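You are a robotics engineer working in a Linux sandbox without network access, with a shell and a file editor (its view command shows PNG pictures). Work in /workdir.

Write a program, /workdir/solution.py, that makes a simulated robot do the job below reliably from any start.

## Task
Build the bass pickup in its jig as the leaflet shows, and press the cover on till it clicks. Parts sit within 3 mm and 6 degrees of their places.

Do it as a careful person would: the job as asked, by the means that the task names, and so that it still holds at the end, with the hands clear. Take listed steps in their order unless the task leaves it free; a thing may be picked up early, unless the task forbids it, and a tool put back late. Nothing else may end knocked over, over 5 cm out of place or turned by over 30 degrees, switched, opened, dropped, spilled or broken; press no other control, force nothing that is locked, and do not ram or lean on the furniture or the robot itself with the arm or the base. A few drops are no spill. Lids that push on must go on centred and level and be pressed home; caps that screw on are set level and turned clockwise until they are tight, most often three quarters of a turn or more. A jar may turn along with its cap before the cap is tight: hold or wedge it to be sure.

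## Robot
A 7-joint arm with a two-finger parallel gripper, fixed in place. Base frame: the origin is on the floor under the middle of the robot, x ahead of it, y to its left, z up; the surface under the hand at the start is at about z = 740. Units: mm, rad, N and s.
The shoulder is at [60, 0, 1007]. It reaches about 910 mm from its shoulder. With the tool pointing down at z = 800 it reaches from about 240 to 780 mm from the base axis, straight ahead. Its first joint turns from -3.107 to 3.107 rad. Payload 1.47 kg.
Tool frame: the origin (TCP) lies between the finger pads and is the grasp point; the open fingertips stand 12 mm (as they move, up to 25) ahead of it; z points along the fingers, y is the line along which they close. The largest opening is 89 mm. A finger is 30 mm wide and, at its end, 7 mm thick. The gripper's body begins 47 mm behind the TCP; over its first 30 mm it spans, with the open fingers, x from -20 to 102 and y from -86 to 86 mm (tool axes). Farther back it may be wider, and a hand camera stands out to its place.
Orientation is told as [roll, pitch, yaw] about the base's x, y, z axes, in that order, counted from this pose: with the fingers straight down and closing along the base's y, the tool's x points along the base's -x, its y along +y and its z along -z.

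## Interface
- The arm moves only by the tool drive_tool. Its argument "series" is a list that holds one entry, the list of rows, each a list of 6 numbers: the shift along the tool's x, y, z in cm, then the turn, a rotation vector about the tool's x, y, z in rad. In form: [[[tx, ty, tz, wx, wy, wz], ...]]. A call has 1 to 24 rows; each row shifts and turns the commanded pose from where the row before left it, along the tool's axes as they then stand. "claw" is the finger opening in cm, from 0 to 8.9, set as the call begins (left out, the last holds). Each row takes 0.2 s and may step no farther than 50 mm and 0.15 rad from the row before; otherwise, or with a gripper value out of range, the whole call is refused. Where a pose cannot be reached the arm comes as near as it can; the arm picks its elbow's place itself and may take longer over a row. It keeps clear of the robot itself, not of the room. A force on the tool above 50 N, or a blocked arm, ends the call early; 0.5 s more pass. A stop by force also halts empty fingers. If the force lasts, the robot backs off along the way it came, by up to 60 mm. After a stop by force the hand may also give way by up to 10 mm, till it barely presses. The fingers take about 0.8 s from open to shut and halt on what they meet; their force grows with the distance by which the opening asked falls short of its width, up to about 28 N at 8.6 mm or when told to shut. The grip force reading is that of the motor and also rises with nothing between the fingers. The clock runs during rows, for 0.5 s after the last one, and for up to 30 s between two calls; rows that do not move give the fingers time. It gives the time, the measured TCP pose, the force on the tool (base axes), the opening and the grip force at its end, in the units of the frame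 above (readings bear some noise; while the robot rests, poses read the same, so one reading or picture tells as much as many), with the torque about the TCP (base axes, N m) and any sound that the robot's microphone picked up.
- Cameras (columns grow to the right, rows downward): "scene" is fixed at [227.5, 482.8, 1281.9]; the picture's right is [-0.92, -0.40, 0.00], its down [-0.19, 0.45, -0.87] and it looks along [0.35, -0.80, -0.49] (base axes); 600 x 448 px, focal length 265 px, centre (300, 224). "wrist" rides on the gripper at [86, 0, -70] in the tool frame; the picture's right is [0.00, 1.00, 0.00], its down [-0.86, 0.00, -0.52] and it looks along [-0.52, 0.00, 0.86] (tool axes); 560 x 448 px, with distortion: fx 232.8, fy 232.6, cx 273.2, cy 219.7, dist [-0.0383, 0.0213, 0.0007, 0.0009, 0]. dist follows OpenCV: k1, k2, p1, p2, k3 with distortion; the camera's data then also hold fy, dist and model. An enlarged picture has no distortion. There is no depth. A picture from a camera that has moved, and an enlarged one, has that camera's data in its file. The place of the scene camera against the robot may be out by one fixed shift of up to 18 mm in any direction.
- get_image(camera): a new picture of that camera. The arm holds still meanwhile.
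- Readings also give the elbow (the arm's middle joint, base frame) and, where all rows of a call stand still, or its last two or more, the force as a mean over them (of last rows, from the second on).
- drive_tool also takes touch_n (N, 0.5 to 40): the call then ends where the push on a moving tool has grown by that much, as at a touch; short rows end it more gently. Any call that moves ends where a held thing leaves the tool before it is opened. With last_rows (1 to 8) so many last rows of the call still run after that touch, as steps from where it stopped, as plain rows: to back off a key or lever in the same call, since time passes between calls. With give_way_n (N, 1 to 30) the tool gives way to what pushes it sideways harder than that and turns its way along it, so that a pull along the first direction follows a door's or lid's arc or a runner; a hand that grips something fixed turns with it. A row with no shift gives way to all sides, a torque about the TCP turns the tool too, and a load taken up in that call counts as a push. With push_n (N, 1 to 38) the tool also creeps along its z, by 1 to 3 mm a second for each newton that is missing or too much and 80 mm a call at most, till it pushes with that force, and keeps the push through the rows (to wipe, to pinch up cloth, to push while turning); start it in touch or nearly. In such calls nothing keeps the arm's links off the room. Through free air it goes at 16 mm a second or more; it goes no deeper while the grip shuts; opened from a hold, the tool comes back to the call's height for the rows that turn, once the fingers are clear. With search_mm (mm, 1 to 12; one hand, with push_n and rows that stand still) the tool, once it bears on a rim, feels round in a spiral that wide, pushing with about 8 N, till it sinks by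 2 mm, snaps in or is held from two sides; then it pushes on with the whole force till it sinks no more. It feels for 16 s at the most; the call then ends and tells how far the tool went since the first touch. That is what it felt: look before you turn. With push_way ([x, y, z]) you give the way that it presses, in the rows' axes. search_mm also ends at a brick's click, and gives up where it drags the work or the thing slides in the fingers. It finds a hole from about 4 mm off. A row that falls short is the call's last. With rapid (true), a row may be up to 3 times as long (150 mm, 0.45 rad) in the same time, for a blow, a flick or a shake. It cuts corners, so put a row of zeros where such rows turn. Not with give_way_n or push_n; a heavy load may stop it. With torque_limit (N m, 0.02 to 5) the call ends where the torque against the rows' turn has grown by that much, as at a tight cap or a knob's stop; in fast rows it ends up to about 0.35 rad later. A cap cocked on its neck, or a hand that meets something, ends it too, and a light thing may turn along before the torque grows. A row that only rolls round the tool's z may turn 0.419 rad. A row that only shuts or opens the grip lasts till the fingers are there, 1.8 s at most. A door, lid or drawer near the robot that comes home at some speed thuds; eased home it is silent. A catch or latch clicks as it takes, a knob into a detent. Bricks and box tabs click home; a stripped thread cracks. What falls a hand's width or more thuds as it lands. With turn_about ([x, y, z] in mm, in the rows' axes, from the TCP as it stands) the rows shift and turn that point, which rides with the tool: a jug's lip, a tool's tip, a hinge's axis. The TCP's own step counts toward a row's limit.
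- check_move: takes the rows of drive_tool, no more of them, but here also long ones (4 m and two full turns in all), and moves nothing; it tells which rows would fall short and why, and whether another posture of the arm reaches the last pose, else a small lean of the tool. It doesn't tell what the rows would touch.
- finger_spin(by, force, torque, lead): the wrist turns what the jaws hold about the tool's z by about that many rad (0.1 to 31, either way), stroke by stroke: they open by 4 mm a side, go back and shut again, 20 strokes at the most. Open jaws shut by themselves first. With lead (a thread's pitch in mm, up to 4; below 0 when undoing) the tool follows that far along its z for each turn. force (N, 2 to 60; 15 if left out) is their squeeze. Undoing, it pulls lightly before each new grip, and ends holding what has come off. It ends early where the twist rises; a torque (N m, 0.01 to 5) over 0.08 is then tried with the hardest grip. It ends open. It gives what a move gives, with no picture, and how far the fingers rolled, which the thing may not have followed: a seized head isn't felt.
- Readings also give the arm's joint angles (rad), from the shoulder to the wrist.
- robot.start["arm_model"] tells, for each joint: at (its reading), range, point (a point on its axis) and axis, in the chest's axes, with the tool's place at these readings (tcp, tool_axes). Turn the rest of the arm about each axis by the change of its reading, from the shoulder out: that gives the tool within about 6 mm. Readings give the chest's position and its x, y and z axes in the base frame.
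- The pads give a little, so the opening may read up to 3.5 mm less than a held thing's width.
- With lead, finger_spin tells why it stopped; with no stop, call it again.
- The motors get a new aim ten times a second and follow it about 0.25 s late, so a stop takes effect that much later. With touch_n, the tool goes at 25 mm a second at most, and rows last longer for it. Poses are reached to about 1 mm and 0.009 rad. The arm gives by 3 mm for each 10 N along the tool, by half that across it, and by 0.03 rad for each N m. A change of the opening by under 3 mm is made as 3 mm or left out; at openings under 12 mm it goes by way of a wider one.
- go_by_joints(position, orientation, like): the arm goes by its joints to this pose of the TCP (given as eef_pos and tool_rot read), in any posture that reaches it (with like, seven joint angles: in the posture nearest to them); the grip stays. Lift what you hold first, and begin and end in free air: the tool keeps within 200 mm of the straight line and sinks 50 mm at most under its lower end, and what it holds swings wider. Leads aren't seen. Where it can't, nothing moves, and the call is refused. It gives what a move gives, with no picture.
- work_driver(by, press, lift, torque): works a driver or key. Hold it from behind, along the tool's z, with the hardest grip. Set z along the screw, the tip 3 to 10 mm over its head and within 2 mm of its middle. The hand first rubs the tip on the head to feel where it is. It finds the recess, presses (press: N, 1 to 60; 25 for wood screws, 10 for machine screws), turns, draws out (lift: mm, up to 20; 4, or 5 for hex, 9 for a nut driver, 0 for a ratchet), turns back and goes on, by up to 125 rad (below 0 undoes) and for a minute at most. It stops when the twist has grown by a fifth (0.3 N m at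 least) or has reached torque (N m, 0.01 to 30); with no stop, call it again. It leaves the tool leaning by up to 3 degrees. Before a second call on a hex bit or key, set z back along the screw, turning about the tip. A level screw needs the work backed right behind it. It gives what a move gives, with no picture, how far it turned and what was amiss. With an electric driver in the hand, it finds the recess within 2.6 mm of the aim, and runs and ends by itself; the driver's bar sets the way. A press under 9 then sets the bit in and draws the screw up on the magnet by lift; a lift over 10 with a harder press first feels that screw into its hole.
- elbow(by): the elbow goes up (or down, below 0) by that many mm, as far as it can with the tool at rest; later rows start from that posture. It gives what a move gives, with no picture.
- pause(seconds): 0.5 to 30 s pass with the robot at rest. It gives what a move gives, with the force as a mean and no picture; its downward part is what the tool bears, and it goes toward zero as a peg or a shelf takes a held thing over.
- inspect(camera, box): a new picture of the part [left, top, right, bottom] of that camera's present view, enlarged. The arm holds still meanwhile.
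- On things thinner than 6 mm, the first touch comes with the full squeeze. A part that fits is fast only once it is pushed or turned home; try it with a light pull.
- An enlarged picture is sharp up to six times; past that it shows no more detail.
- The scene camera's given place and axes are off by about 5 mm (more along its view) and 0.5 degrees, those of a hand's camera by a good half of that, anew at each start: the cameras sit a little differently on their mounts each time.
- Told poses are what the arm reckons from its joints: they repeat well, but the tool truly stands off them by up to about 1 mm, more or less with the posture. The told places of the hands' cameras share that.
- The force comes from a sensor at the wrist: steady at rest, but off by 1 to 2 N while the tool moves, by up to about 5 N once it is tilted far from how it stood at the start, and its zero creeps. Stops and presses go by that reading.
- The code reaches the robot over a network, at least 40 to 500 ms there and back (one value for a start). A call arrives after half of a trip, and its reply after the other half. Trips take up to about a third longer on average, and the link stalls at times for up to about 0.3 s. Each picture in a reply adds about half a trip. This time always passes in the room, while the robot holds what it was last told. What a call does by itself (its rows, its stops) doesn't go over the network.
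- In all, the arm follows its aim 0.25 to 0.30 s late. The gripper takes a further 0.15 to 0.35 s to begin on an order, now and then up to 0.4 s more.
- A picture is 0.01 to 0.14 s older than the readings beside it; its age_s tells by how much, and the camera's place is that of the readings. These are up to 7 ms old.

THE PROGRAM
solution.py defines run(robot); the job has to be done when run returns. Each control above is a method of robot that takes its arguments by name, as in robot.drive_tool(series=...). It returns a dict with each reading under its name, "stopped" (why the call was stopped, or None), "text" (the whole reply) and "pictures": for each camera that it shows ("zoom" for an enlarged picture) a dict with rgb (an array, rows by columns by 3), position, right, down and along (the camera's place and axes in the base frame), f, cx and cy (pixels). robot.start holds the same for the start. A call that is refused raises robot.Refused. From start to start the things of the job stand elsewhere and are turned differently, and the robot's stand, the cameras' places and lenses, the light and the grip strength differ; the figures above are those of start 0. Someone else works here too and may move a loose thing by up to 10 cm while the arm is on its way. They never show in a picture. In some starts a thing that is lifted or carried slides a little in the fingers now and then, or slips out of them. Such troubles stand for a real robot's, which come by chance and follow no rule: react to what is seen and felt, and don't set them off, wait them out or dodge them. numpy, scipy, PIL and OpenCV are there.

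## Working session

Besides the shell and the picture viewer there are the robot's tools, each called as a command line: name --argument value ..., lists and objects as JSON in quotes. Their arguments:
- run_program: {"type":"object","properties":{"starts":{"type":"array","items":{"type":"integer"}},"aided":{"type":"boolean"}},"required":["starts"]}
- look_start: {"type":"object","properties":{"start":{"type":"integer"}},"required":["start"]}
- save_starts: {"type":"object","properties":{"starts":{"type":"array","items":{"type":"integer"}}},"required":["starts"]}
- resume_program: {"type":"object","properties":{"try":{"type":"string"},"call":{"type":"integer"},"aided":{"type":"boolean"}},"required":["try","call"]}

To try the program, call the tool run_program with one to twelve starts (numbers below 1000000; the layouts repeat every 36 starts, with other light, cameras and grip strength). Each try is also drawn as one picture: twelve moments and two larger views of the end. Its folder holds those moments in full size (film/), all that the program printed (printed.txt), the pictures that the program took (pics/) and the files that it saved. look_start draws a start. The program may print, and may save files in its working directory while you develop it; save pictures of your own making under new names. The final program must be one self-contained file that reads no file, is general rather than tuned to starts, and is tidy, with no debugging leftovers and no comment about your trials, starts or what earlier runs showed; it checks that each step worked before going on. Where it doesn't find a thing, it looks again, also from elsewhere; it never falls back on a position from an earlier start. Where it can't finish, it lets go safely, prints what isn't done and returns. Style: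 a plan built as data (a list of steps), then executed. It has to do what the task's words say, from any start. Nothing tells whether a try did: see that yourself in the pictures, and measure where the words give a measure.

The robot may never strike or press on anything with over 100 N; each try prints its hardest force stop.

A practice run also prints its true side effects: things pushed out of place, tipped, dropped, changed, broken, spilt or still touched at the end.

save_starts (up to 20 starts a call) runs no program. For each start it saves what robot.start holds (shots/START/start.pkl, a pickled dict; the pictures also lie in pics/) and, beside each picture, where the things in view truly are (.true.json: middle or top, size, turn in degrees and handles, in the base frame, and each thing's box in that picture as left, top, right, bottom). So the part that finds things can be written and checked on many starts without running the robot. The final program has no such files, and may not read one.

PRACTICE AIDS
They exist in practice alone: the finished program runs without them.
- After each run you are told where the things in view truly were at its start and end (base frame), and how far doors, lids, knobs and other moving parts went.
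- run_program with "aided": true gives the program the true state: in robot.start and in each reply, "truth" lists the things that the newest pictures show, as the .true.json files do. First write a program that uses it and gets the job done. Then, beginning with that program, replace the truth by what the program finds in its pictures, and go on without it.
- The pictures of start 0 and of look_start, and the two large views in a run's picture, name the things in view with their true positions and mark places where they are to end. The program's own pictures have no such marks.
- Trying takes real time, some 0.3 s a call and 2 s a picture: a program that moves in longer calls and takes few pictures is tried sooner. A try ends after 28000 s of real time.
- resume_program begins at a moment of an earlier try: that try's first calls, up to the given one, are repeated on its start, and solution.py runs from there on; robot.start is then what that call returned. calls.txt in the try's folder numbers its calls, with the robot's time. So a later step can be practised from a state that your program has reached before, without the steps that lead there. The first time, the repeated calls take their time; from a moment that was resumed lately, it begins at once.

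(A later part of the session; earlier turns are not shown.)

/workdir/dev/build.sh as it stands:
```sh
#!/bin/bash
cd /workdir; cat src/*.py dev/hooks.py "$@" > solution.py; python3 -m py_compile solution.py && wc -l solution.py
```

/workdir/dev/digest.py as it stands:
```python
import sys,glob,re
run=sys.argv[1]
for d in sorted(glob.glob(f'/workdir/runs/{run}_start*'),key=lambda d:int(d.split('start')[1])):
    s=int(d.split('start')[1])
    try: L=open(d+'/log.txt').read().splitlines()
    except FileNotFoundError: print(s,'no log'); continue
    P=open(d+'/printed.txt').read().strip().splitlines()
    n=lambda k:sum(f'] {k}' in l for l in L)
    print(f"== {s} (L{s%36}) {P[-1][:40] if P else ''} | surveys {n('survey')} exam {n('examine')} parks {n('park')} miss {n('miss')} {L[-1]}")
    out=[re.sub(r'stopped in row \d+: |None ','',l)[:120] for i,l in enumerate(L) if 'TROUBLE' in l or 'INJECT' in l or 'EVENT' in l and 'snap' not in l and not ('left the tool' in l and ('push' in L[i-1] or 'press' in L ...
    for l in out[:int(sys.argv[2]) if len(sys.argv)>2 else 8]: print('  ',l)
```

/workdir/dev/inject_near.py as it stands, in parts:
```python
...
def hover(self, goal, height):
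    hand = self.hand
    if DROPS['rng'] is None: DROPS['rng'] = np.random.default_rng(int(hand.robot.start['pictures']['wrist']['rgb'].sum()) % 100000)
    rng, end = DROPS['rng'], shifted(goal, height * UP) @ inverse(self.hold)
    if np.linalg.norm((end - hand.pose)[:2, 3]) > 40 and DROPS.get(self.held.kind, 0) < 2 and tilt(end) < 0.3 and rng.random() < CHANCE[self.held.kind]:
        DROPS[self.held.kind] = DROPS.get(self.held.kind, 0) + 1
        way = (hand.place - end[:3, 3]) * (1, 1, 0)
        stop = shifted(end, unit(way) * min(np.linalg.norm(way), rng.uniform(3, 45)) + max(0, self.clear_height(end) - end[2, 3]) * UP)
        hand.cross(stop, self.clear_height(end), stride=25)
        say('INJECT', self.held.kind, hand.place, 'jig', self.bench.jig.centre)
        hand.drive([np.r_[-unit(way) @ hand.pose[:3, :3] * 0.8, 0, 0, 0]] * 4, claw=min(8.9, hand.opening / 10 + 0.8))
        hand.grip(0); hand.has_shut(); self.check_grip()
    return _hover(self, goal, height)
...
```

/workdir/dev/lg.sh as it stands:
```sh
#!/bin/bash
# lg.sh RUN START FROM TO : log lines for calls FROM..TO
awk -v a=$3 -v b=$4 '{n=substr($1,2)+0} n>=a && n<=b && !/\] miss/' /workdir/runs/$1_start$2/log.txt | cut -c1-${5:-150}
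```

run_program --starts '[186,191,197,188,195,198,206,213]'

```text
start 186: the program ran to its end; ended at 1108 s after 565 calls; force stops 0; side effects: none; picture: runs/029_start186/film.png
truly, at the start (base frame, mm): pickup base plate middle [368.0, -178.0, 751.0], turned 12.0 degrees; ceramic bar magnet middle [419.0, 52.0, 744.0], turned -106.0 degrees; wound bass coil middle [603.0, -291.0, 746.0], turned 68.0 degrees; wound bass coil middle [675.0, -281.0, 746.0], turned -87.0 degrees; steel pole piece middle [469.0, -107.0, 751.0], turned 40.0 degrees; steel pole piece middle [630.0, -112.0, 751.0], turned -29.0 degrees; steel pole piece middle [691.0, 169.0, 751.0], turned -179.0 degrees; steel pole piece middle [374.0, -44.0, 751.0], turned 141.0 degrees; steel pole piece middle [578.0, -171.0, 751.0], turned 65.0 degrees; steel pole piece middle [314.0, 55.0, 751.0], turned 13.0 degrees; steel pole piece middle [696.0, -88.0, 751.0], turned 119.0 degrees; bass pickup cover middle [666.0, 68.0, 751.0], turned 167.0 degrees; pole piece stand middle [507.0, 135.0, 748.0], turned -90.0 degrees; tuner washer middle [596.0, 480.0, 761.0], turned -90.0 degrees
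truly, at the end (base frame, mm): pickup base plate middle [547.0, -49.0, 767.0], turned 90.0 degrees; wound bass coil middle [536.0, -49.0, 772.0], turned 90.0 degrees; wound bass coil middle [559.0, -49.0, 772.0], turned -90.0 degrees; steel pole piece middle [559.0, -39.0, 771.0], turned 42.0 degrees; steel pole piece middle [715.0, -37.0, 751.0], turned -81.0 degrees; steel pole piece middle [630.0, -112.0, 751.0], turned -29.0 degrees; steel pole piece middle [654.0, -42.0, 745.0], turned 96.0 degrees; steel pole piece middle [559.0, -77.0, 771.0], turned 157.0 degrees; steel pole piece middle [578.0, -171.0, 751.0], turned 65.0 degrees; steel pole piece middle [491.0, -60.0, 745.0], turned -89.0 degrees; steel pole piece middle [536.0, -58.0, 771.0], turned 140.0 degrees; bass pickup cover middle [547.0, -49.0, 771.0], turned 90.0 degrees; plate rest middle [482.0, -210.0, 745.0], turned -90.0 degrees; pole piece stand middle [507.0, 135.0, 748.0], turned -90.0 degrees; pickup leaflet middle [858.0, -106.0, 873.0], turned -97.0 degrees
The pickup is built.

start 191: the program ran to its end; ended at 1020 s after 540 calls; force stops 0; side effects: none; picture: runs/029_start191/film.png
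truly, at the start (base frame, mm): pickup base plate middle [407.0, -205.0, 751.0], turned -70.0 degrees; ceramic bar magnet middle [481.0, 10.0, 744.0], turned -165.0 degrees; wound bass coil middle [722.0, -67.0, 746.0], turned 145.0 degrees; wound bass coil middle [646.0, -201.0, 746.0], turned -98.0 degrees; steel pole piece middle [472.0, -62.0, 751.0], turned 72.0 degrees; steel pole piece middle [457.0, 83.0, 751.0], turned 67.0 degrees; steel pole piece middle [384.0, 83.0, 751.0], turned -157.0 degrees; steel pole piece middle [547.0, -146.0, 751.0], turned 165.0 degrees; steel pole piece middle [695.0, 39.0, 751.0], turned -147.0 degrees; steel pole piece middle [461.0, 175.0, 751.0], turned 26.0 degrees; steel pole piece middle [712.0, 9.0, 751.0], turned -113.0 degrees; steel pole piece middle [748.0, 47.0, 751.0], turned -158.0 degrees; bass pickup cover middle [701.0, 138.0, 751.0], turned 34.0 degrees; pole piece stand middle [557.0, 135.0, 748.0], turned -90.0 degrees; plate rest middle [532.0, -210.0, 745.0], turned -90.0 degrees
truly, at the end (base frame, mm): pickup base plate middle [597.0, -50.0, 767.0], turned 90.0 degrees; wound bass coil middle [609.0, -50.0, 772.0], turned 90.0 degrees; wound bass coil middle [586.0, -50.0, 772.0], turned -90.0 degrees; steel pole piece middle [586.0, -60.0, 771.0], turned 13.0 degrees; steel pole piece middle [609.0, -41.0, 771.0], turned 61.0 degrees; steel pole piece middle [609.0, -79.0, 771.0], turned -177.0 degrees; steel pole piece middle [440.0, -81.0, 751.0], turned 176.0 degrees; steel pole piece middle [695.0, 39.0, 751.0], turned -147.0 degrees; steel pole piece middle [542.0, -17.0, 745.0], turned -102.0 degrees; steel pole piece middle [712.0, 9.0, 751.0], turned -113.0 degrees; steel pole piece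 middle [748.0, 47.0, 751.0], turned -158.0 degrees; bass pickup cover middle [597.0, -50.0, 771.0], turned -90.0 degrees; plate rest middle [532.0, -210.0, 745.0], turned -90.0 degrees; pole piece stand middle [557.0, 135.0, 748.0], turned -90.0 degrees; pickup leaflet middle [925.0, -57.0, 873.0], turned -91.0 degrees
The pickup is built.

start 197: the program ran to its end; ended at 895 s after 395 calls; force stops 0; side effects: none; picture: runs/029_start197/film.png
truly, at the start (base frame, mm): pickup base plate middle [433.0, -241.0, 751.0], turned 52.0 degrees; ceramic bar magnet middle [409.0, 39.0, 744.0], turned -161.0 degrees; wound bass coil middle [593.0, -293.0, 746.0], turned -5.0 degrees; wound bass coil middle [758.0, -106.0, 746.0], turned -55.0 degrees; steel pole piece middle [486.0, 1.0, 751.0], turned -155.0 degrees; steel pole piece middle [735.0, 142.0, 751.0], turned 43.0 degrees; steel pole piece middle [667.0, -203.0, 751.0], turned -116.0 degrees; steel pole piece middle [632.0, -174.0, 751.0], turned -19.0 degrees; steel pole piece middle [747.0, 88.0, 751.0], turned 9.0 degrees; steel pole piece middle [671.0, -23.0, 751.0], turned -30.0 degrees; steel pole piece middle [466.0, -78.0, 751.0], turned -159.0 degrees; bass pickup cover middle [688.0, 228.0, 751.0], turned 161.0 degrees; pole piece stand middle [557.0, 135.0, 748.0], turned -90.0 degrees
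truly, at the end (base frame, mm): pickup base plate middle [597.0, -50.0, 767.0], turned 90.0 degrees; wound bass coil middle [608.0, -50.0, 772.0], turned 90.0 degrees; wound bass coil middle [585.0, -50.0, 772.0], turned -90.0 degrees; steel pole piece middle [609.0, -41.0, 771.0], turned -151.0 degrees; steel pole piece middle [673.0, -51.0, 751.0], turned 70.0 degrees; steel pole piece middle [735.0, 142.0, 751.0], turned 43.0 degrees; steel pole piece middle [667.0, -203.0, 751.0], turned -116.0 degrees; steel pole piece middle [632.0, -174.0, 751.0], turned -19.0 degrees; steel pole piece middle [747.0, 88.0, 751.0], turned 9.0 degrees; steel pole piece middle [585.0, -60.0, 771.0], turned -34.0 degrees; steel pole piece middle [609.0, -78.0, 771.0], turned -130.0 degrees; bass pickup cover middle [597.0, -50.0, 771.0], turned 90.0 degrees; plate rest middle [532.0, -210.0, 745.0], turned -90.0 degrees; pole piece stand middle [557.0, 135.0, 748.0], turned -90.0 degrees; pickup leaflet middle [911.0, -26.0, 873.0], turned -89.0 degrees
The pickup is built.

start 188: the program ran to its end; ended at 989 s after 417 calls; force stops 0; side effects: none; picture: runs/029_start188/film.png
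truly, at the start (base frame, mm): pickup base plate middle [685.0, -7.0, 751.0], turned 71.0 degrees; ceramic bar magnet middle [405.0, -76.0, 744.0], turned -45.0 degrees; wound bass coil middle [558.0, -255.0, 746.0], turned -84.0 degrees; wound bass coil middle [635.0, -322.0, 746.0], turned -27.0 degrees; steel pole piece middle [333.0, 55.0, 751.0], turned 36.0 degrees; steel pole piece middle [619.0, 32.0, 751.0], turned 44.0 degrees; steel pole piece middle [424.0, 227.0, 751.0], turned -136.0 degrees; steel pole piece middle [666.0, -172.0, 751.0], turned -131.0 degrees; steel pole piece middle [413.0, 125.0, 751.0], turned 167.0 degrees; steel pole piece middle [681.0, -243.0, 751.0], turned -159.0 degrees; steel pole piece middle [599.0, 209.0, 751.0], turned 132.0 degrees; steel pole piece middle [421.0, -218.0, 751.0], turned 116.0 degrees; bass pickup cover middle [647.0, 102.0, 751.0], turned -173.0 degrees; pole piece stand middle [507.0, 85.0, 748.0], turned -90.0 degrees; tuner washer middle [596.0, 430.0, 761.0], turned -90.0 degrees; tuner washer middle [596.0, 470.0, 761.0], turned -90.0 degrees
truly, at the end (base frame, mm): pickup base plate middle [547.0, -100.0, 767.0], turned 90.0 degrees; wound bass coil middle [559.0, -100.0, 772.0], turned -89.0 degrees; wound bass coil middle [536.0, -101.0, 772.0], turned -89.0 degrees; steel pole piece middle [560.0, -129.0, 771.0], turned 12.0 degrees; steel pole piece middle [536.0, -110.0, 771.0], turned -165.0 degrees; steel pole piece middle [666.0, -172.0, 751.0], turned -131.0 degrees; steel pole piece middle [559.0, -91.0, 771.0], turned 151.0 degrees; steel pole piece middle [681.0, -243.0, 751.0], turned -159.0 degrees; steel pole piece middle [599.0, 209.0, 751.0], turned 132.0 degrees;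 steel pole piece middle [456.0, -110.0, 745.0], turned -107.0 degrees; bass pickup cover middle [547.0, -100.0, 771.0], turned 90.0 degrees; plate rest middle [482.0, -260.0, 745.0], turned -90.0 degrees; pole piece stand middle [507.0, 85.0, 748.0], turned -90.0 degrees; pickup leaflet middle [868.0, -162.0, 873.0], turned -93.0 degrees
The pickup is built.

start 195: the program ran to its end; ended at 1871 s after 636 calls; force stops 0; side effects: none; picture: runs/029_start195/film.png
truly, at the start (base frame, mm): pickup base plate middle [442.0, -29.0, 751.0], turned 94.0 degrees; ceramic bar magnet middle [693.0, 114.0, 744.0], turned 20.0 degrees; wound bass coil middle [617.0, -236.0, 746.0], turned -178.0 degrees; wound bass coil middle [716.0, -58.0, 746.0], turned 53.0 degrees; steel pole piece middle [377.0, 27.0, 751.0], turned 69.0 degrees; steel pole piece middle [447.0, 128.0, 751.0], turned 38.0 degrees; steel pole piece middle [522.0, 68.0, 751.0], turned 71.0 degrees; steel pole piece middle [673.0, 35.0, 751.0], turned 91.0 degrees; steel pole piece middle [462.0, 290.0, 751.0], turned -143.0 degrees; steel pole piece middle [465.0, 241.0, 751.0], turned -3.0 degrees; steel pole piece middle [652.0, -19.0, 751.0], turned 131.0 degrees; bass pickup cover middle [680.0, 241.0, 751.0], turned 109.0 degrees; pole piece stand middle [557.0, 185.0, 748.0], turned -90.0 degrees; tuner washer middle [646.0, 530.0, 761.0], turned -90.0 degrees; brass tuner nut middle [688.0, 530.0, 763.0], turned -90.0 degrees; tuner washer middle [646.0, 570.0, 761.0], turned -90.0 degrees
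truly, at the end (base frame, mm): pickup base plate middle [598.0, 0.0, 767.0], turned 90.0 degrees; wound bass coil middle [610.0, 0.0, 772.0], turned -90.0 degrees; wound bass coil middle [586.0, 0.0, 772.0], turned 90.0 degrees; steel pole piece middle [609.0, -28.0, 771.0], turned -70.0 degrees; steel pole piece middle [610.0, 10.0, 771.0], turned 10.0 degrees; steel pole piece middle [586.0, -10.0, 771.0], turned 57.0 degrees; steel pole piece middle [710.0, 38.0, 751.0], turned -29.0 degrees; steel pole piece middle [691.0, 27.0, 745.0], turned 65.0 degrees; steel pole piece middle [546.0, -9.0, 752.0], turned 128.0 degrees; steel pole piece middle [465.0, 241.0, 751.0], turned -3.0 degrees; steel pole piece middle [709.0, -79.0, 745.0], turned -65.0 degrees; bass pickup cover middle [598.0, 0.0, 771.0], turned 90.0 degrees; plate rest middle [532.0, -160.0, 745.0], turned -90.0 degrees; pole piece stand middle [557.0, 185.0, 748.0], turned -90.0 degrees; pickup leaflet middle [919.0, 19.0, 873.0], turned -87.0 degrees
The pickup is built.

start 198: the program ran to its end; ended at 866 s after 370 calls; force stops 0; side effects: none; picture: runs/029_start198/film.png
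truly, at the start (base frame, mm): pickup base plate middle [362.0, -237.0, 751.0], turned 81.0 degrees; ceramic bar magnet middle [446.0, -75.0, 744.0], turned -172.0 degrees; wound bass coil middle [698.0, -355.0, 746.0], turned 114.0 degrees; wound bass coil middle [701.0, -150.0, 746.0], turned 123.0 degrees; steel pole piece middle [634.0, -125.0, 751.0], turned 112.0 degrees; steel pole piece middle [445.0, -254.0, 751.0], turned 37.0 degrees; steel pole piece middle [686.0, 113.0, 751.0], turned 135.0 degrees; steel pole piece middle [393.0, -120.0, 751.0], turned -178.0 degrees; steel pole piece middle [613.0, 119.0, 751.0], turned -35.0 degrees; steel pole piece middle [523.0, -256.0, 751.0], turned -46.0 degrees; bass pickup cover middle [617.0, 10.0, 751.0], turned 77.0 degrees; plate rest middle [482.0, -310.0, 745.0], turned -90.0 degrees; pole piece stand middle [507.0, 35.0, 748.0], turned -90.0 degrees
truly, at the end (base frame, mm): pickup base plate middle [548.0, -150.0, 767.0], turned -90.0 degrees; wound bass coil middle [536.0, -150.0, 772.0], turned 90.0 degrees; wound bass coil middle [559.0, -151.0, 772.0], turned 90.0 degrees; steel pole piece middle [537.0, -160.0, 771.0], turned -106.0 degrees; steel pole piece middle [634.0, -125.0, 751.0], turned 112.0 degrees; steel pole piece middle [559.0, -141.0, 771.0], turned 66.0 degrees; steel pole piece middle [393.0, -120.0, 751.0], turned -178.0 degrees; steel pole piece middle [559.0, -179.0, 771.0], turned -50.0 degrees; steel pole piece middle [613.0, 119.0, 751.0], turned -35.0 degrees; steel pole piece middle [523.0, -256.0, 751.0], turned -46.0 degrees; bass pickup cover middle [548.0, -150.0, 771.0], turned 90.0 degrees; plate rest middle [482.0, -310.0, 745.0], turned -90.0 degrees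; pole piece stand middle [507.0, 35.0, 748.0], turned -90.0 degrees; pickup leaflet middle [869.0, -97.0, 873.0], turned -90.0 degrees
The pickup is built.

start 206: the program ran to its end; ended at 1448 s after 599 calls; force stops 0; side effects: none; picture: runs/029_start206/film.png
truly, at the start (base frame, mm): pickup base plate middle [408.0, -92.0, 751.0], turned 153.0 degrees; ceramic bar magnet middle [597.0, 106.0, 744.0], turned -59.0 degrees; wound bass coil middle [679.0, -98.0, 746.0], turned -175.0 degrees; wound bass coil middle [649.0, -228.0, 746.0], turned 6.0 degrees; steel pole piece middle [710.0, 1.0, 751.0], turned -34.0 degrees; steel pole piece middle [629.0, 57.0, 751.0], turned -18.0 degrees; steel pole piece middle [403.0, 19.0, 751.0], turned -13.0 degrees; steel pole piece middle [727.0, -40.0, 751.0], turned 51.0 degrees; steel pole piece middle [660.0, 74.0, 751.0], turned 150.0 degrees; steel pole piece middle [641.0, -67.0, 745.0], turned 178.0 degrees; bass pickup cover middle [615.0, 222.0, 751.0], turned 118.0 degrees; plate rest middle [482.0, -210.0, 745.0], turned -90.0 degrees; pole piece stand middle [507.0, 135.0, 748.0], turned -90.0 degrees
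truly, at the end (base frame, mm): pickup base plate middle [547.0, -50.0, 767.0], turned -89.0 degrees; wound bass coil middle [558.0, -50.0, 772.0], turned 91.0 degrees; wound bass coil middle [536.0, -50.0, 772.0], turned 91.0 degrees; steel pole piece middle [558.0, -41.0, 771.0], turned -47.0 degrees; steel pole piece middle [629.0, 57.0, 751.0], turned -18.0 degrees; steel pole piece middle [536.0, -60.0, 771.0], turned -175.0 degrees; steel pole piece middle [403.0, 19.0, 751.0], turned -13.0 degrees; steel pole piece middle [727.0, -40.0, 751.0], turned 51.0 degrees; steel pole piece middle [706.0, -42.0, 745.0], turned -93.0 degrees; steel pole piece middle [558.0, -79.0, 771.0], turned 108.0 degrees; steel pole piece middle [641.0, -67.0, 745.0], turned 178.0 degrees; bass pickup cover middle [547.0, -50.0, 771.0], turned 89.0 degrees; plate rest middle [482.0, -210.0, 745.0], turned -90.0 degrees; pole piece stand middle [507.0, 135.0, 748.0], turned -90.0 degrees; pickup leaflet middle [867.0, -20.0, 873.0], turned -92.0 degrees
The pickup is built.

start 213: the program ran to its end; ended at 703 s after 335 calls; force stops 0; side effects: none; picture: runs/029_start213/film.png
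truly, at the start (base frame, mm): pickup base plate middle [727.0, -291.0, 751.0], turned 94.0 degrees; ceramic bar magnet middle [777.0, -118.0, 744.0], turned 156.0 degrees; wound bass coil middle [751.0, 18.0, 746.0], turned -71.0 degrees; wound bass coil middle [576.0, -347.0, 746.0], turned 150.0 degrees; steel pole piece middle [572.0, -124.0, 751.0], turned 86.0 degrees; steel pole piece middle [540.0, -62.0, 751.0], turned -43.0 degrees; steel pole piece middle [450.0, -142.0, 751.0], turned -77.0 degrees; steel pole piece middle [452.0, -83.0, 751.0], turned -79.0 degrees; steel pole piece middle [500.0, 0.0, 751.0], turned -180.0 degrees; steel pole piece middle [486.0, -135.0, 751.0], turned 163.0 degrees; steel pole piece middle [700.0, 39.0, 751.0], turned -38.0 degrees; steel pole piece middle [528.0, 217.0, 751.0], turned -54.0 degrees; bass pickup cover middle [415.0, -5.0, 751.0], turned 44.0 degrees; plate rest middle [582.0, -260.0, 745.0], turned -90.0 degrees; pole piece stand middle [607.0, 85.0, 748.0], turned -90.0 degrees
truly, at the end (base frame, mm): pickup base plate middle [648.0, -100.0, 767.0], turned -90.0 degrees; wound bass coil middle [659.0, -100.0, 772.0], turned -90.0 degrees; wound bass coil middle [636.0, -100.0, 772.0], turned 90.0 degrees; steel pole piece middle [572.0, -124.0, 751.0], turned 86.0 degrees; steel pole piece middle [540.0, -62.0, 751.0], turned -43.0 degrees; steel pole piece middle [660.0, -128.0, 771.0], turned -43.0 degrees; steel pole piece middle [660.0, -90.0, 771.0], turned -53.0 degrees; steel pole piece middle [500.0, 0.0, 751.0], turned -180.0 degrees; steel pole piece middle [636.0, -110.0, 771.0], turned 166.0 degrees; steel pole piece middle [528.0, 217.0, 751.0], turned -54.0 degrees; bass pickup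 cover middle [648.0, -100.0, 771.0], turned 90.0 degrees; plate rest middle [582.0, -260.0, 745.0], turned -90.0 degrees; pole piece stand middle [607.0, 85.0, 748.0], turned -90.0 degrees; pickup leaflet middle [979.0, -117.0, 873.0], turned -91.0 degrees
The pickup is built.
```

```bash
cd /workdir && python3 dev/digest.py 029 30 | grep -v "not in the fingers\|INJECT" | cut -c1-170; sed -e 's/^CHANCE = .*/CHANCE = dict(plate=0, magnet=0, coil=0, pole=0.42, cover=0.0)/' -e 's/rng.uniform(3, 45)/rng.uniform(3, 70)/' -e '/^PLAN\[:\]/d' -e 's/DROPS.get(self.held.kind, 0) < 2/DROPS.get(self.held.kind, 0) < 3/' dev/inject_near.py > dev/inject_pole.py && dev/build.sh dev/inject_pole.py
```

```text
== 186 (L6) The pickup is built. | surveys 7 exam 8 parks 1 miss 0 [565 p179] cpu 259
   [58 p21] EVENT the held thing left the tool [446.5, -120.9, 803.5]
   [59 p21] TROUBLE plate into the jig the arm was stopped: the held thing left the tool; the commanded pose is now the mea
== 188 (L8) The pickup is built. | surveys 4 exam 9 parks 0 miss 0 [417 p125] cpu 110
== 191 (L11) The pickup is built. | surveys 7 exam 7 parks 2 miss 4 [540 p172] cpu 155
   [427 p140] TROUBLE pole 2 into the near coil the arm does not get there
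== 195 (L15) The pickup is built. | surveys 6 exam 25 parks 2 miss 0 [636 p215] cpu 942
== 197 (L17) The pickup is built. | surveys 4 exam 6 parks 0 miss 1 [395 p114] cpu 132
== 198 (L18) The pickup is built. | surveys 3 exam 9 parks 0 miss 0 [370 p107] cpu 198
== 206 (L26) The pickup is built. | surveys 7 exam 18 parks 0 miss 0 [599 p205] cpu 313
   [67 p27] TROUBLE plate into the jig the plate is not where it was
== 213 (L33) The pickup is built. | surveys 3 exam 3 parks 0 miss 0 [335 p90] cpu 117
   [80 p24] EVENT the held thing left the tool [775.6, -117.6, 795.6]
1687 solution.py
```

run_program --starts '[222,227,233,224,231,234]'

```text
start 222: the program ran to its end; ended at 1257 s after 662 calls; force stops 0; side effects: none; picture: runs/030_start222/film.png
truly, at the start (base frame, mm): pickup base plate middle [368.0, -178.0, 751.0], turned 12.0 degrees; ceramic bar magnet middle [419.0, 52.0, 744.0], turned -106.0 degrees; wound bass coil middle [603.0, -291.0, 746.0], turned 68.0 degrees; wound bass coil middle [675.0, -281.0, 746.0], turned -87.0 degrees; steel pole piece middle [469.0, -107.0, 751.0], turned 40.0 degrees; steel pole piece middle [715.0, -37.0, 751.0], turned -81.0 degrees; steel pole piece middle [630.0, -112.0, 751.0], turned -29.0 degrees; steel pole piece middle [691.0, 169.0, 751.0], turned -179.0 degrees; steel pole piece middle [374.0, -44.0, 751.0], turned 141.0 degrees; steel pole piece middle [578.0, -171.0, 751.0], turned 65.0 degrees; steel pole piece middle [314.0, 55.0, 751.0], turned 13.0 degrees; bass pickup cover middle [666.0, 68.0, 751.0], turned 167.0 degrees; pole piece stand middle [507.0, 135.0, 748.0], turned -90.0 degrees
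truly, at the end (base frame, mm): pickup base plate middle [548.0, -50.0, 767.0], turned 90.0 degrees; wound bass coil middle [536.0, -50.0, 772.0], turned 90.0 degrees; wound bass coil middle [559.0, -50.0, 772.0], turned -90.0 degrees; steel pole piece middle [559.0, -22.0, 771.0], turned -43.0 degrees; steel pole piece middle [559.0, -41.0, 771.0], turned -32.0 degrees; steel pole piece middle [536.0, -79.0, 771.0], turned -16.0 degrees; steel pole piece middle [536.0, -60.0, 771.0], turned 165.0 degrees; steel pole piece middle [559.0, -60.0, 771.0], turned 144.0 degrees; steel pole piece middle [536.0, -22.0, 771.0], turned 73.0 degrees; steel pole piece middle [559.0, -79.0, 771.0], turned 165.0 degrees; steel pole piece middle [536.0, -41.0, 771.0], turned 138.0 degrees; bass pickup cover middle [548.0, -50.0, 771.0], turned 90.0 degrees; plate rest middle [482.0, -210.0, 745.0], turned -90.0 degrees; pole piece stand middle [507.0, 135.0, 748.0], turned -90.0 degrees; pickup leaflet middle [858.0, -106.0, 873.0], turned -97.0 degrees
The pickup is built.

start 227: the program ran to its end; ended at 783 s after 407 calls; force stops 0; side effects: none; picture: runs/030_start227/film.png
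truly, at the start (base frame, mm): pickup base plate middle [407.0, -205.0, 751.0], turned -71.0 degrees; ceramic bar magnet middle [481.0, 10.0, 744.0], turned -165.0 degrees; wound bass coil middle [722.0, -67.0, 746.0], turned 145.0 degrees; wound bass coil middle [646.0, -201.0, 746.0], turned -98.0 degrees; steel pole piece middle [472.0, -62.0, 751.0], turned 72.0 degrees; steel pole piece middle [457.0, 83.0, 751.0], turned 67.0 degrees; steel pole piece middle [384.0, 83.0, 751.0], turned -157.0 degrees; steel pole piece middle [547.0, -146.0, 751.0], turned 165.0 degrees; steel pole piece middle [695.0, 39.0, 751.0], turned -147.0 degrees; steel pole piece middle [461.0, 175.0, 751.0], turned 26.0 degrees; steel pole piece middle [748.0, 47.0, 751.0], turned -158.0 degrees; bass pickup cover middle [701.0, 138.0, 751.0], turned 34.0 degrees; plate rest middle [532.0, -210.0, 745.0], turned -90.0 degrees
truly, at the end (base frame, mm): pickup base plate middle [597.0, -50.0, 767.0], turned 90.0 degrees; wound bass coil middle [586.0, -50.0, 772.0], turned 90.0 degrees; wound bass coil middle [609.0, -50.0, 772.0], turned -90.0 degrees; steel pole piece middle [609.0, -40.0, 771.0], turned 72.0 degrees; steel pole piece middle [586.0, -40.0, 771.0], turned 62.0 degrees; steel pole piece middle [609.0, -78.0, 771.0], turned 169.0 degrees; steel pole piece middle [609.0, -22.0, 771.0], turned 170.0 degrees; steel pole piece middle [586.0, -22.0, 771.0], turned -154.0 degrees; steel pole piece middle [609.0, -59.0, 771.0], turned 19.0 degrees; steel pole piece middle [586.0, -78.0, 771.0], turned -111.0 degrees; steel pole piece middle [586.0, -59.0, 771.0], turned -170.0 degrees; bass pickup cover middle [597.0, -50.0, 771.0], turned -90.0 degrees; plate rest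 middle [532.0, -210.0, 745.0], turned -90.0 degrees; pole piece stand middle [557.0, 135.0, 748.0], turned -90.0 degrees; pickup leaflet middle [925.0, -57.0, 873.0], turned -91.0 degrees
The pickup is built.

start 233: the program ran to its end; ended at 1110 s after 533 calls; force stops 0; side effects: none; picture: runs/030_start233/film.png
truly, at the start (base frame, mm): pickup base plate middle [433.0, -241.0, 751.0], turned 52.0 degrees; ceramic bar magnet middle [409.0, 39.0, 744.0], turned -161.0 degrees; wound bass coil middle [593.0, -293.0, 746.0], turned -5.0 degrees; wound bass coil middle [758.0, -106.0, 746.0], turned -55.0 degrees; steel pole piece middle [486.0, 1.0, 751.0], turned -155.0 degrees; steel pole piece middle [673.0, -51.0, 751.0], turned 70.0 degrees; steel pole piece middle [735.0, 142.0, 751.0], turned 43.0 degrees; steel pole piece middle [667.0, -203.0, 751.0], turned -116.0 degrees; steel pole piece middle [632.0, -174.0, 751.0], turned -19.0 degrees; steel pole piece middle [747.0, 88.0, 751.0], turned 9.0 degrees; steel pole piece middle [671.0, -23.0, 751.0], turned -30.0 degrees; steel pole piece middle [466.0, -78.0, 751.0], turned -159.0 degrees; bass pickup cover middle [688.0, 228.0, 751.0], turned 161.0 degrees; pole piece stand middle [557.0, 135.0, 748.0], turned -90.0 degrees
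truly, at the end (base frame, mm): pickup base plate middle [597.0, -49.0, 767.0], turned 90.0 degrees; wound bass coil middle [585.0, -50.0, 772.0], turned 91.0 degrees; wound bass coil middle [609.0, -50.0, 772.0], turned -90.0 degrees; steel pole piece middle [609.0, -59.0, 771.0], turned -170.0 degrees; steel pole piece middle [585.0, -59.0, 771.0], turned 76.0 degrees; steel pole piece middle [609.0, -21.0, 771.0], turned 24.0 degrees; steel pole piece middle [584.0, -21.0, 771.0], turned -14.0 degrees; steel pole piece middle [585.0, -40.0, 771.0], turned -49.0 degrees; steel pole piece middle [585.0, -78.0, 771.0], turned 1.0 degrees; steel pole piece middle [609.0, -40.0, 771.0], turned -36.0 degrees; steel pole piece middle [609.0, -78.0, 771.0], turned -101.0 degrees; bass pickup cover middle [597.0, -49.0, 771.0], turned 90.0 degrees; plate rest middle [532.0, -210.0, 745.0], turned -90.0 degrees; pole piece stand middle [557.0, 135.0, 748.0], turned -90.0 degrees; pickup leaflet middle [911.0, -26.0, 873.0], turned -89.0 degrees
The pickup is built.

start 224: the program ran to its end; ended at 1117 s after 523 calls; force stops 0; side effects: none; picture: runs/030_start224/film.png
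truly, at the start (base frame, mm): pickup base plate middle [685.0, -7.0, 751.0], turned 71.0 degrees; ceramic bar magnet middle [405.0, -76.0, 744.0], turned -45.0 degrees; wound bass coil middle [558.0, -255.0, 746.0], turned -84.0 degrees; wound bass coil middle [635.0, -322.0, 746.0], turned -27.0 degrees; steel pole piece middle [333.0, 55.0, 751.0], turned 36.0 degrees; steel pole piece middle [619.0, 32.0, 751.0], turned 44.0 degrees; steel pole piece middle [424.0, 227.0, 751.0], turned -136.0 degrees; steel pole piece middle [666.0, -172.0, 751.0], turned -131.0 degrees; steel pole piece middle [413.0, 125.0, 751.0], turned 167.0 degrees; steel pole piece middle [681.0, -243.0, 751.0], turned -159.0 degrees; steel pole piece middle [599.0, 209.0, 751.0], turned 132.0 degrees; steel pole piece middle [421.0, -218.0, 751.0], turned 116.0 degrees; bass pickup cover middle [647.0, 102.0, 751.0], turned -173.0 degrees; pole piece stand middle [507.0, 85.0, 748.0], turned -90.0 degrees; plate rest middle [482.0, -260.0, 745.0], turned -90.0 degrees
truly, at the end (base frame, mm): pickup base plate middle [547.0, -99.0, 767.0], turned 90.0 degrees; wound bass coil middle [536.0, -100.0, 772.0], turned -90.0 degrees; wound bass coil middle [560.0, -100.0, 772.0], turned -90.0 degrees; steel pole piece middle [535.0, -71.0, 771.0], turned -167.0 degrees; steel pole piece middle [536.0, -128.0, 771.0], turned 79.0 degrees; steel pole piece middle [559.0, -90.0, 771.0], turned -168.0 degrees; steel pole piece middle [560.0, -71.0, 771.0], turned -114.0 degrees; steel pole piece middle [560.0, -128.0, 771.0], turned 127.0 degrees; steel pole piece middle [536.0, -109.0, 771.0], turned -133.0 degrees; steel pole piece middle [536.0, -90.0, 771.0], turned 109.0 degrees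; steel pole piece middle [560.0, -109.0, 771.0], turned 161.0 degrees; bass pickup cover middle [547.0, -99.0, 771.0], turned 90.0 degrees; plate rest middle [482.0, -260.0, 745.0], turned -90.0 degrees; pole piece stand middle [507.0, 85.0, 748.0], turned -90.0 degrees; pickup leaflet middle [868.0, -162.0, 873.0], turned -93.0 degrees
The pickup is built.

start 231: the program ran to its end; ended at 1456 s after 620 calls; force stops 0; side effects: none; picture: runs/030_start231/film.png
truly, at the start (base frame, mm): pickup base plate middle [442.0, -29.0, 751.0], turned 94.0 degrees; ceramic bar magnet middle [693.0, 114.0, 744.0], turned 20.0 degrees; wound bass coil middle [617.0, -236.0, 746.0], turned -178.0 degrees; wound bass coil middle [716.0, -58.0, 746.0], turned 53.0 degrees; steel pole piece middle [377.0, 27.0, 751.0], turned 69.0 degrees; steel pole piece middle [447.0, 128.0, 751.0], turned 38.0 degrees; steel pole piece middle [522.0, 68.0, 751.0], turned 71.0 degrees; steel pole piece middle [710.0, 38.0, 751.0], turned -29.0 degrees; steel pole piece middle [673.0, 35.0, 751.0], turned 91.0 degrees; steel pole piece middle [462.0, 290.0, 751.0], turned -143.0 degrees; steel pole piece middle [465.0, 241.0, 751.0], turned -3.0 degrees; steel pole piece middle [652.0, -19.0, 751.0], turned 131.0 degrees; bass pickup cover middle [680.0, 241.0, 751.0], turned 109.0 degrees; pole piece stand middle [557.0, 185.0, 748.0], turned -90.0 degrees; plate rest middle [532.0, -160.0, 745.0], turned -90.0 degrees
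truly, at the end (base frame, mm): pickup base plate middle [598.0, 0.0, 767.0], turned 90.0 degrees; wound bass coil middle [586.0, 0.0, 772.0], turned -90.0 degrees; wound bass coil middle [609.0, 0.0, 772.0], turned 90.0 degrees; steel pole piece middle [609.0, -29.0, 771.0], turned 72.0 degrees; steel pole piece middle [586.0, 28.0, 771.0], turned -41.0 degrees; steel pole piece middle [609.0, 28.0, 771.0], turned 50.0 degrees; steel pole piece middle [586.0, -10.0, 771.0], turned -48.0 degrees; steel pole piece middle [586.0, -29.0, 771.0], turned 100.0 degrees; steel pole piece middle [609.0, -10.0, 771.0], turned -162.0 degrees; steel pole piece middle [609.0, 9.0, 771.0], turned -19.0 degrees; steel pole piece middle [586.0, 9.0, 771.0], turned 50.0 degrees; bass pickup cover middle [598.0, 0.0, 771.0], turned 89.0 degrees; plate rest middle [532.0, -160.0, 745.0], turned -90.0 degrees; pole piece stand middle [557.0, 185.0, 748.0], turned -90.0 degrees; pickup leaflet middle [919.0, 19.0, 873.0], turned -87.0 degrees
The pickup is built.

start 234: the program ran to its end; ended at 1806 s after 886 calls; force stops 0; side effects: none; picture: runs/030_start234/film.png
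truly, at the start (base frame, mm): pickup base plate middle [362.0, -237.0, 751.0], turned 81.0 degrees; ceramic bar magnet middle [446.0, -75.0, 744.0], turned -172.0 degrees; wound bass coil middle [698.0, -355.0, 746.0], turned 114.0 degrees; wound bass coil middle [701.0, -150.0, 746.0], turned 123.0 degrees; steel pole piece middle [448.0, 151.0, 751.0], turned -87.0 degrees; steel pole piece middle [634.0, -125.0, 751.0], turned 112.0 degrees; steel pole piece middle [445.0, -254.0, 751.0], turned 37.0 degrees; steel pole piece middle [686.0, 113.0, 751.0], turned 135.0 degrees; steel pole piece middle [393.0, -120.0, 751.0], turned -178.0 degrees; steel pole piece middle [380.0, 169.0, 751.0], turned -32.0 degrees; steel pole piece middle [613.0, 119.0, 751.0], turned -35.0 degrees; steel pole piece middle [523.0, -256.0, 751.0], turned -46.0 degrees; bass pickup cover middle [617.0, 10.0, 751.0], turned 77.0 degrees; plate rest middle [482.0, -310.0, 745.0], turned -90.0 degrees; pole piece stand middle [507.0, 35.0, 748.0], turned -90.0 degrees
truly, at the end (base frame, mm): pickup base plate middle [547.0, -150.0, 767.0], turned -90.0 degrees; wound bass coil middle [559.0, -151.0, 772.0], turned 89.0 degrees; wound bass coil middle [535.0, -150.0, 772.0], turned 90.0 degrees; steel pole piece middle [558.0, -179.0, 771.0], turned -77.0 degrees; steel pole piece middle [559.0, -160.0, 771.0], turned 117.0 degrees; steel pole piece middle [492.0, -194.0, 745.0], turned 90.0 degrees; steel pole piece middle [380.0, -140.0, 745.0], turned -23.0 degrees; steel pole piece middle [535.0, -178.0, 771.0], turned -166.0 degrees; steel pole piece middle [559.0, -141.0, 771.0], turned -72.0 degrees; steel pole piece middle [535.0, -159.0, 771.0], turned -41.0 degrees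; steel pole piece middle [559.0, -122.0, 771.0], turned -22.0 degrees; bass pickup cover middle [617.0, 10.0, 751.0], turned 77.0 degrees; plate rest middle [482.0, -310.0, 745.0], turned -90.0 degrees; pole piece stand middle [507.0, 35.0, 748.0], turned -90.0 degrees
Not done: pole 3 into the near coil; pole 4 into the near coil; cover over the coils; press the cover till it clicks
```

```bash
cd /workdir; python3 dev/digest.py 030 30 | grep -v "not in the fingers" | cut -c1-170; dev/lg.sh 030 234 560 999 200 | grep -v "unw" | cut -c1-330 | tail -70; echo; dev/lg.sh 029 191 405 430 250; awk '{n=substr($1,2)+0} n>=420 && n<=428 && /miss/' runs/029_start191/log.txt | cut -c1-200
```

```text
== 222 (L6) The pickup is built. | surveys 7 exam 3 parks 3 miss 0 [662 p184] cpu 198
   [176 p48] EVENT the held thing left the tool [602.2, -291.5, 797.4]
   [246 p69] INJECT pole [529.2 -64.7 831.7] jig [547.1 -50.4 748. ]
   [314 p92] INJECT pole [ 564.4 -101.   831.8] jig [547.1 -50.4 748. ]
   [359 p110] TROUBLE pole 1 into the far coil the pole is not where it was
   [481 p143] INJECT pole [548.1 -31.3 834.9] jig [547.1 -50.4 748. ]
== 224 (L8) The pickup is built. | surveys 4 exam 4 parks 4 miss 2 [523 p133] cpu 189
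   [143 p33] INJECT pole [506.7 -86.6 831.7] jig [547.1 -99.5 748. ]
   [210 p56] INJECT pole [ 499.4 -120.4  831.1] jig [547.1 -99.5 748. ]
   [335 p89] INJECT pole [ 537.7 -124.   835.8] jig [547.1 -99.5 748. ]
== 227 (L11) The pickup is built. | surveys 3 exam 1 parks 1 miss 0 [407 p100] cpu 94
   [97 p27] TROUBLE far coil onto its pins the coil is not where it was
   [185 p51] INJECT pole [590.9 -66.4 832.2] jig [597.  -50.1 748. ]
== 231 (L15) The pickup is built. | surveys 5 exam 13 parks 4 miss 2 [620 p179] cpu 334
   [167 p39] INJECT pole [575.2  19.3 835. ] jig [597.    0.4 748. ]
   [234 p62] INJECT pole [591.1 -10.  833.5] jig [597.    0.4 748. ]
   [330 p98] INJECT pole [595.1  31.2 835.5] jig [597.    0.4 748. ]
== 233 (L17) The pickup is built. | surveys 4 exam 4 parks 5 miss 1 [533 p135] cpu 156
   [143 p33] INJECT pole [593.7 -77.  830.6] jig [597.1 -49.4 748. ]
   [262 p65] INJECT pole [608.9 -24.2 835.4] jig [597.1 -49.4 748. ]
   [317 p86] INJECT pole [615.  -40.9 834.1] jig [597.1 -49.4 748. ]
== 234 (L18) Not done: pole 3 into the near coil; pol | surveys 8 exam 23 parks 15 miss 1 [886 p273] cpu 309
   [66 p24] EVENT the held thing left the tool [398.1, -219.7, 803.1]
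   [67 p24] TROUBLE plate into the jig the arm was stopped: the held thing left the tool; the commanded pose is now the mea
   [220 p63] INJECT pole [ 546.9 -140.6  832.3] jig [ 547.  -149.5  748. ]
   [316 p99] INJECT pole [ 515.  -196.   833.7] jig [ 547.  -149.5  748. ]
   [403 p129] INJECT pole [532.9 -97.3 833.5] jig [ 547.  -149.5  748. ]
   [508 p165] EVENT the held thing left the tool [643.5, 33.1, 835.3]
   [509 p165] TROUBLE pole 1 into the near coil the arm was stopped: the held thing left the tool; the commanded pose is no
   [663 p207] TROUBLE pole 3 into the near coil the pole cannot be got into its seat
   [775 p240] TROUBLE pole 3 into the near coil the pole cannot be got into its seat
   [884 p273] TROUBLE pole 3 into the near coil the pole cannot be got into its seat
[644 p204] grip 9.2 [-0.7  0.3  1.1]
[647 p205] hover pole 0.78 slid [-0.3 -0.2 -0. ] [  1.6 -22.2   0. ]
[649 p205] park pole [ 375.5 -150.4  744.8] yaw 156.4 tilt 90.0 [-0.8 -0.1  0.2] [-0.6  0.   0.7]
[653 p206] look pole [ 374.3 -150.8  744.7] yaw 70.2 tilt 90.0 0.9 moved [-1.1 -0.4 -0.1]
[655 p206] down cost 4.0 lean 0 twist 1.6 open 20 floor True [ 0.5 -0.4  0.2] [-0.7  0.4  0.7]
[656 p206] grip 9.2 [-0.6  0.3  0.4]
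[659 p207] hover pole 0.75 slid [-0.2 -0.3 -0.3] [ -1.8 -22.4   0.1]
[661 p207] park pole [ 375.5 -150.4  745. ] yaw -23.6 tilt 90.0 [ 0.8  0.5 -0.1] [-0.6  0.1  0.8]
[663 p207] TROUBLE pole 3 into the near coil the pole cannot be got into its seat
[666 p208] placed pole 0.33 [-1.  -0.  -0.6] [1.  0.  0.6]
[709 p227] examine pole 1 [ 480.6 -194.2  744.8] yaw 89.8 tilt 90.0 0.88
[715 p230] examine pole 1 [ 376.5 -149.5  744.8] yaw 157.0 tilt 90.0 0.81
[715 p230] survey jig(547,-150,0) stand(507,36,0) cover(617,11,0) rest(483,-309,0) pole(492,-194,90) pole(381,-139,90)
[717 p231] look pole [ 376.4 -149.5  744.7] yaw 154.1 tilt 90.0 0.88 moved [-0.2 -0.  -0. ]
[719 p231] down cost 4.0 lean 0 twist 1.6 open 20 floor True [0.7 0.  0.4] [-0.8  0.2  0.5]
[720 p231] grip 9.2 [-1.1  0.2  0.9]
[723 p232] hover pole 0.8 slid [ 0.1 -0.2  0.1] [ -1.  -16.1  -0. ]
[725 p232] park pole [ 375.5 -150.4  744.7] yaw -23.6 tilt 90.0 [ 0.6 -0.2  0.1] [-0.7  0.   1. ]
[729 p233] look pole [ 376.1 -150.5  744.8] yaw 60.4 tilt 90.0 0.86 moved [ 0.6 -0.1  0. ]
[731 p233] down cost 4.0 lean 0 twist 1.6 open 20 floor True [-0.7 -0.1  0.4] [-0.8  0.4  0.8]
[732 p233] grip 9.2 [-0.9  0.3  0.5]
[735 p234] hover pole 0.76 slid [-0.2 -0.2 -0.1] [ 1.9 -5.7 -0. ]
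[737 p234] park pole [ 375.5 -150.4  744.8] yaw -23.6 tilt 90.0 [-0.  -0.1  0.1] [-0.9  0.3  1.4]
[741 p235] look pole [ 375.  -150.3  744.8] yaw 63.8 tilt 90.0 0.85 moved [-0.5  0.1 -0.1]
[743 p235] down cost 4.0 lean 0 twist 1.6 open 20 floor True [ 0.4 -0.3  0.3] [-0.9  0.5  1. ]
[744 p235] grip 9.2 [-1.1  0.5  0.8]
[747 p236] hover pole 0.77 slid [-0.  -0.2  0.1] [  1.1 -15.9  -0. ]
[749 p236] park pole [ 375.5 -150.4  744.9] yaw 156.4 tilt 90.0 [-0.3 -0.7 -0.1] [-1.1  0.4  0.6]
[753 p237] look pole [ 375.2 -150.9  744.8] yaw 68.2 tilt 90.0 0.9 moved [-0.3 -0.5 -0.2]
[755 p237] down cost 4.0 lean 0 twist 1.6 open 20 floor True [ 0.3 -0.4  0.3] [-1.1  0.3  1. ]
[756 p237] grip 9.2 [-1.2  0.3  0.6]
[759 p238] hover pole 0.78 slid [-0.  -0.2  0. ] [  0.5 -12.1   0. ]
[761 p238] park pole [ 375.5 -150.4  745. ] yaw 156.4 tilt 90.0 [ 0.  -0.2 -0.2] [-1.3  0.5  1. ]
[765 p239] look pole [ 375.1 -150.3  744.8] yaw 67.6 tilt 90.0 0.89 moved [-0.3  0.1 -0.2]
[767 p239] down cost 4.0 lean 0 twist 1.6 open 20 floor True [-1.2  0.8  0.3] [-1.3  0.5  1.1]
[768 p239] grip 9.2 [-1.1  0.3  0.6]
[771 p240] hover pole 0.77 slid [-0.4 -0.3 -0.1] [-2.3 -8.   0.1]
[773 p240] park pole [ 375.5 -150.4  744.7] yaw -23.6 tilt 90.0 [ 0.2 -0.1 -0.1] [-0.9  0.4  0.8]
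[775 p240] TROUBLE pole 3 into the near coil the pole cannot be got into its seat
[778 p241] placed pole 0.36 [-1.  -0.  -0.5] [1.  0.  0.5]
[818 p260] examine pole 1 [ 375.6 -150.4  744.8] yaw 156.6 tilt 90.0 0.88
[824 p263] examine pole 1 [ 480.9 -194.1  744.8] yaw -90.3 tilt 90.0 0.9
[824 p263] survey jig(547,-150,0) stand(506,35,0) cover(618,11,0) rest(482,-310,0) pole(380,-140,90) pole(492,-194,90)
[826 p264] look pole [ 375.9 -151.   744.8] yaw -22.2 tilt 90.0 0.91 moved [ 0.3 -0.6 -0. ]
[828 p264] down cost 4.0 lean 0 twist 1.6 open 20 floor True [ 1.  -1.   0.2] [-0.7  0.4  0.3]
[829 p264] grip 9.2 [-0.7  0.4  0.4]
[832 p265] hover pole 0.74 slid [-0.6 -0.3 -0.2] [ -1.6 -11.3   0. ]
[834 p265] park pole [ 375.5 -150.4  744.9] yaw -23.6 tilt 90.0 [-0.1  0.3  0.1] [-0.7  0.3  1. ]
[838 p266] look pole [ 376.  -149.9  744.8] yaw -109.3 tilt 90.0 0.91 moved [ 0.5  0.5 -0.1]
[840 p266] down cost 4.0 lean 0 twist 1.6 open 20 floor True [-0.3  0.3  0.2] [-0.8  0.4  0.9]
[841 p266] grip 9.2 [-0.8  0.4  0.7]
[844 p267] hover pole 0.76 slid [-0.2 -0.2  0. ] [ 2.  -6.1  0. ]
[846 p267] park pole [ 375.5 -150.4  744.9] yaw 156.4 tilt 90.0 [-0.1  0.4  0. ] [-0.8  0.1  0.6]
[850 p268] look pole [ 374.9 -149.8  744.8] yaw 13.5 tilt 90.0 0.91 moved [-0.6  0.6 -0.1]
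[852 p268] down cost 4.0 lean 0 twist 1.6 open 20 floor True [ 0.  -0.9  0.3] [-0.5  0.4  0.9]
[853 p268] grip 9.2 [-0.7  0.6  1. ]
[856 p269] hover pole 0.75 slid [ 0.  -0.3 -0.2] [ -2.4 -17.5   0. ]
[858 p269] park pole [ 375.5 -150.4  744.7] yaw -23.6 tilt 90.0 [0.2 0.2 0. ] [-0.7  0.7  0.6]
[862 p270] look pole [ 375.7 -150.4  744.8] yaw -111.7 tilt 90.0 0.88 moved [ 0.2 -0.   0. ]
[864 p270] down cost 4.0 lean 0 twist 1.6 open 20 floor True [-0.2 -0.6  0.2] [-0.8  0.4  1.1]
[865 p270] grip 9.2 [-0.9  0.5  0.6]
[868 p271] hover pole 0.73 slid [-0.7 -0.3 -0.1] [ -2.2 -13.8   0.1]
[870 p271] park pole [ 375.5 -150.4  744.7] yaw -23.6 tilt 90.0 [-0.5  0.3  0. ] [-0.8  0.3  0.6]
[874 p272] look pole [ 375.1 -149.9  744.8] yaw -105.4 tilt 90.0 0.9 moved [-0.4  0.5  0. ]
[876 p272] down cost 4.0 lean 0 twist 1.6 open 20 floor True [-0.3 -0.7  0.4] [-0.7  0.3  0.5]
[877 p272] grip 9.2 [-0.8  0.3  0.5]
[880 p273] hover pole 0.76 slid [-0.7 -0.2 -0.1] [  0.9 -11.3  -0. ]
[882 p273] park pole [ 375.5 -150.4  745. ] yaw -23.6 tilt 90.0 [-0.2  0.2 -0.1] [-0.7  0.3  0.9]
[884 p273] TROUBLE pole 3 into the near coil the pole cannot be got into its seat
[886 p273] cpu 309

[405 p132] unwound [0.459, 0.044, 0.19, 1.894, -0.005, 1.204, -0.918]
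[418 p139] examine pole 1 [531.6 -14.4 744.8] yaw 78.8 tilt 90.0 0.88
[418 p139] survey jig(597,-50,0) stand(557,135,0) cover(702,139,0) rest(532,-210,0) pole(547,-146,0) pole(749,48,0) pole(713,10,0) pole(696,40,0) pole(550,-10,0) pole(543,-17,90)
[420 p140] look pole [ 546.8 -145.4  740. ] yaw -20.4 tilt 0.0 0.93 moved [-0.1  0.9  0. ]
[422 p140] down cost 0.0 lean 0 twist 1.5 open 20 floor False [ 0.3 -0.   0.4] [-0.1 -0.1  1.2]
[423 p140] grip 9.6 [-0.1 -0.1  1.1]
[427 p140] TROUBLE pole 2 into the near coil the arm does not get there
[430 p141] hover pole 0.78 slid [-0.9  0.1 -0. ] [  7.8 -36.    0.2]
[425 p140] miss [-0.9 -1.4 -2.5] [0. 0. 0.] [0.546, 0.482, -0.714, 1.97, 0.422, 0.833, 1.175] time: 778.7 eef_pos: [586.9, -58.3, 826.0] tool_rot: [-0.009, 0.002, 1.567] wrist_force: [-0.8, -0.1, 6.5]
[426 p140] miss [ 0.  -1.5 -2.4] [-0. -0. -0.] [0.531, 0.49, -0.705, 1.955, 0.428, 0.853, 1.157] time: 779.8 eef_pos: [587.0, -59.2, 825.9] tool_rot: [0.004, -0.009, 1.577] wrist_force: [-1.8, 1.0, 10
[427 p140] miss [ 1.1 -0.9 -1.8] [ 0. -0.  0.] [0.532, 0.483, -0.707, 1.967, 0.431, 0.838, 1.159] time: 780.8 eef_pos: [586.4, -60.3, 825.3] tool_rot: [-0.007, -0.009, 1.569] wrist_force: [-2.2, 0.0, 
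[428 p140] miss [1.  3.9 5.2] [-0.  0.  0.] [0.742, 0.052, -0.941, 2.545, 0.07, 0.578, 1.524] time: 783.5 eef_pos: [436.0, -80.1, 803.3] tool_rot: [0.009, 0.005, 1.36] wrist_force: [0.0, -0.2, 1.2] to
```

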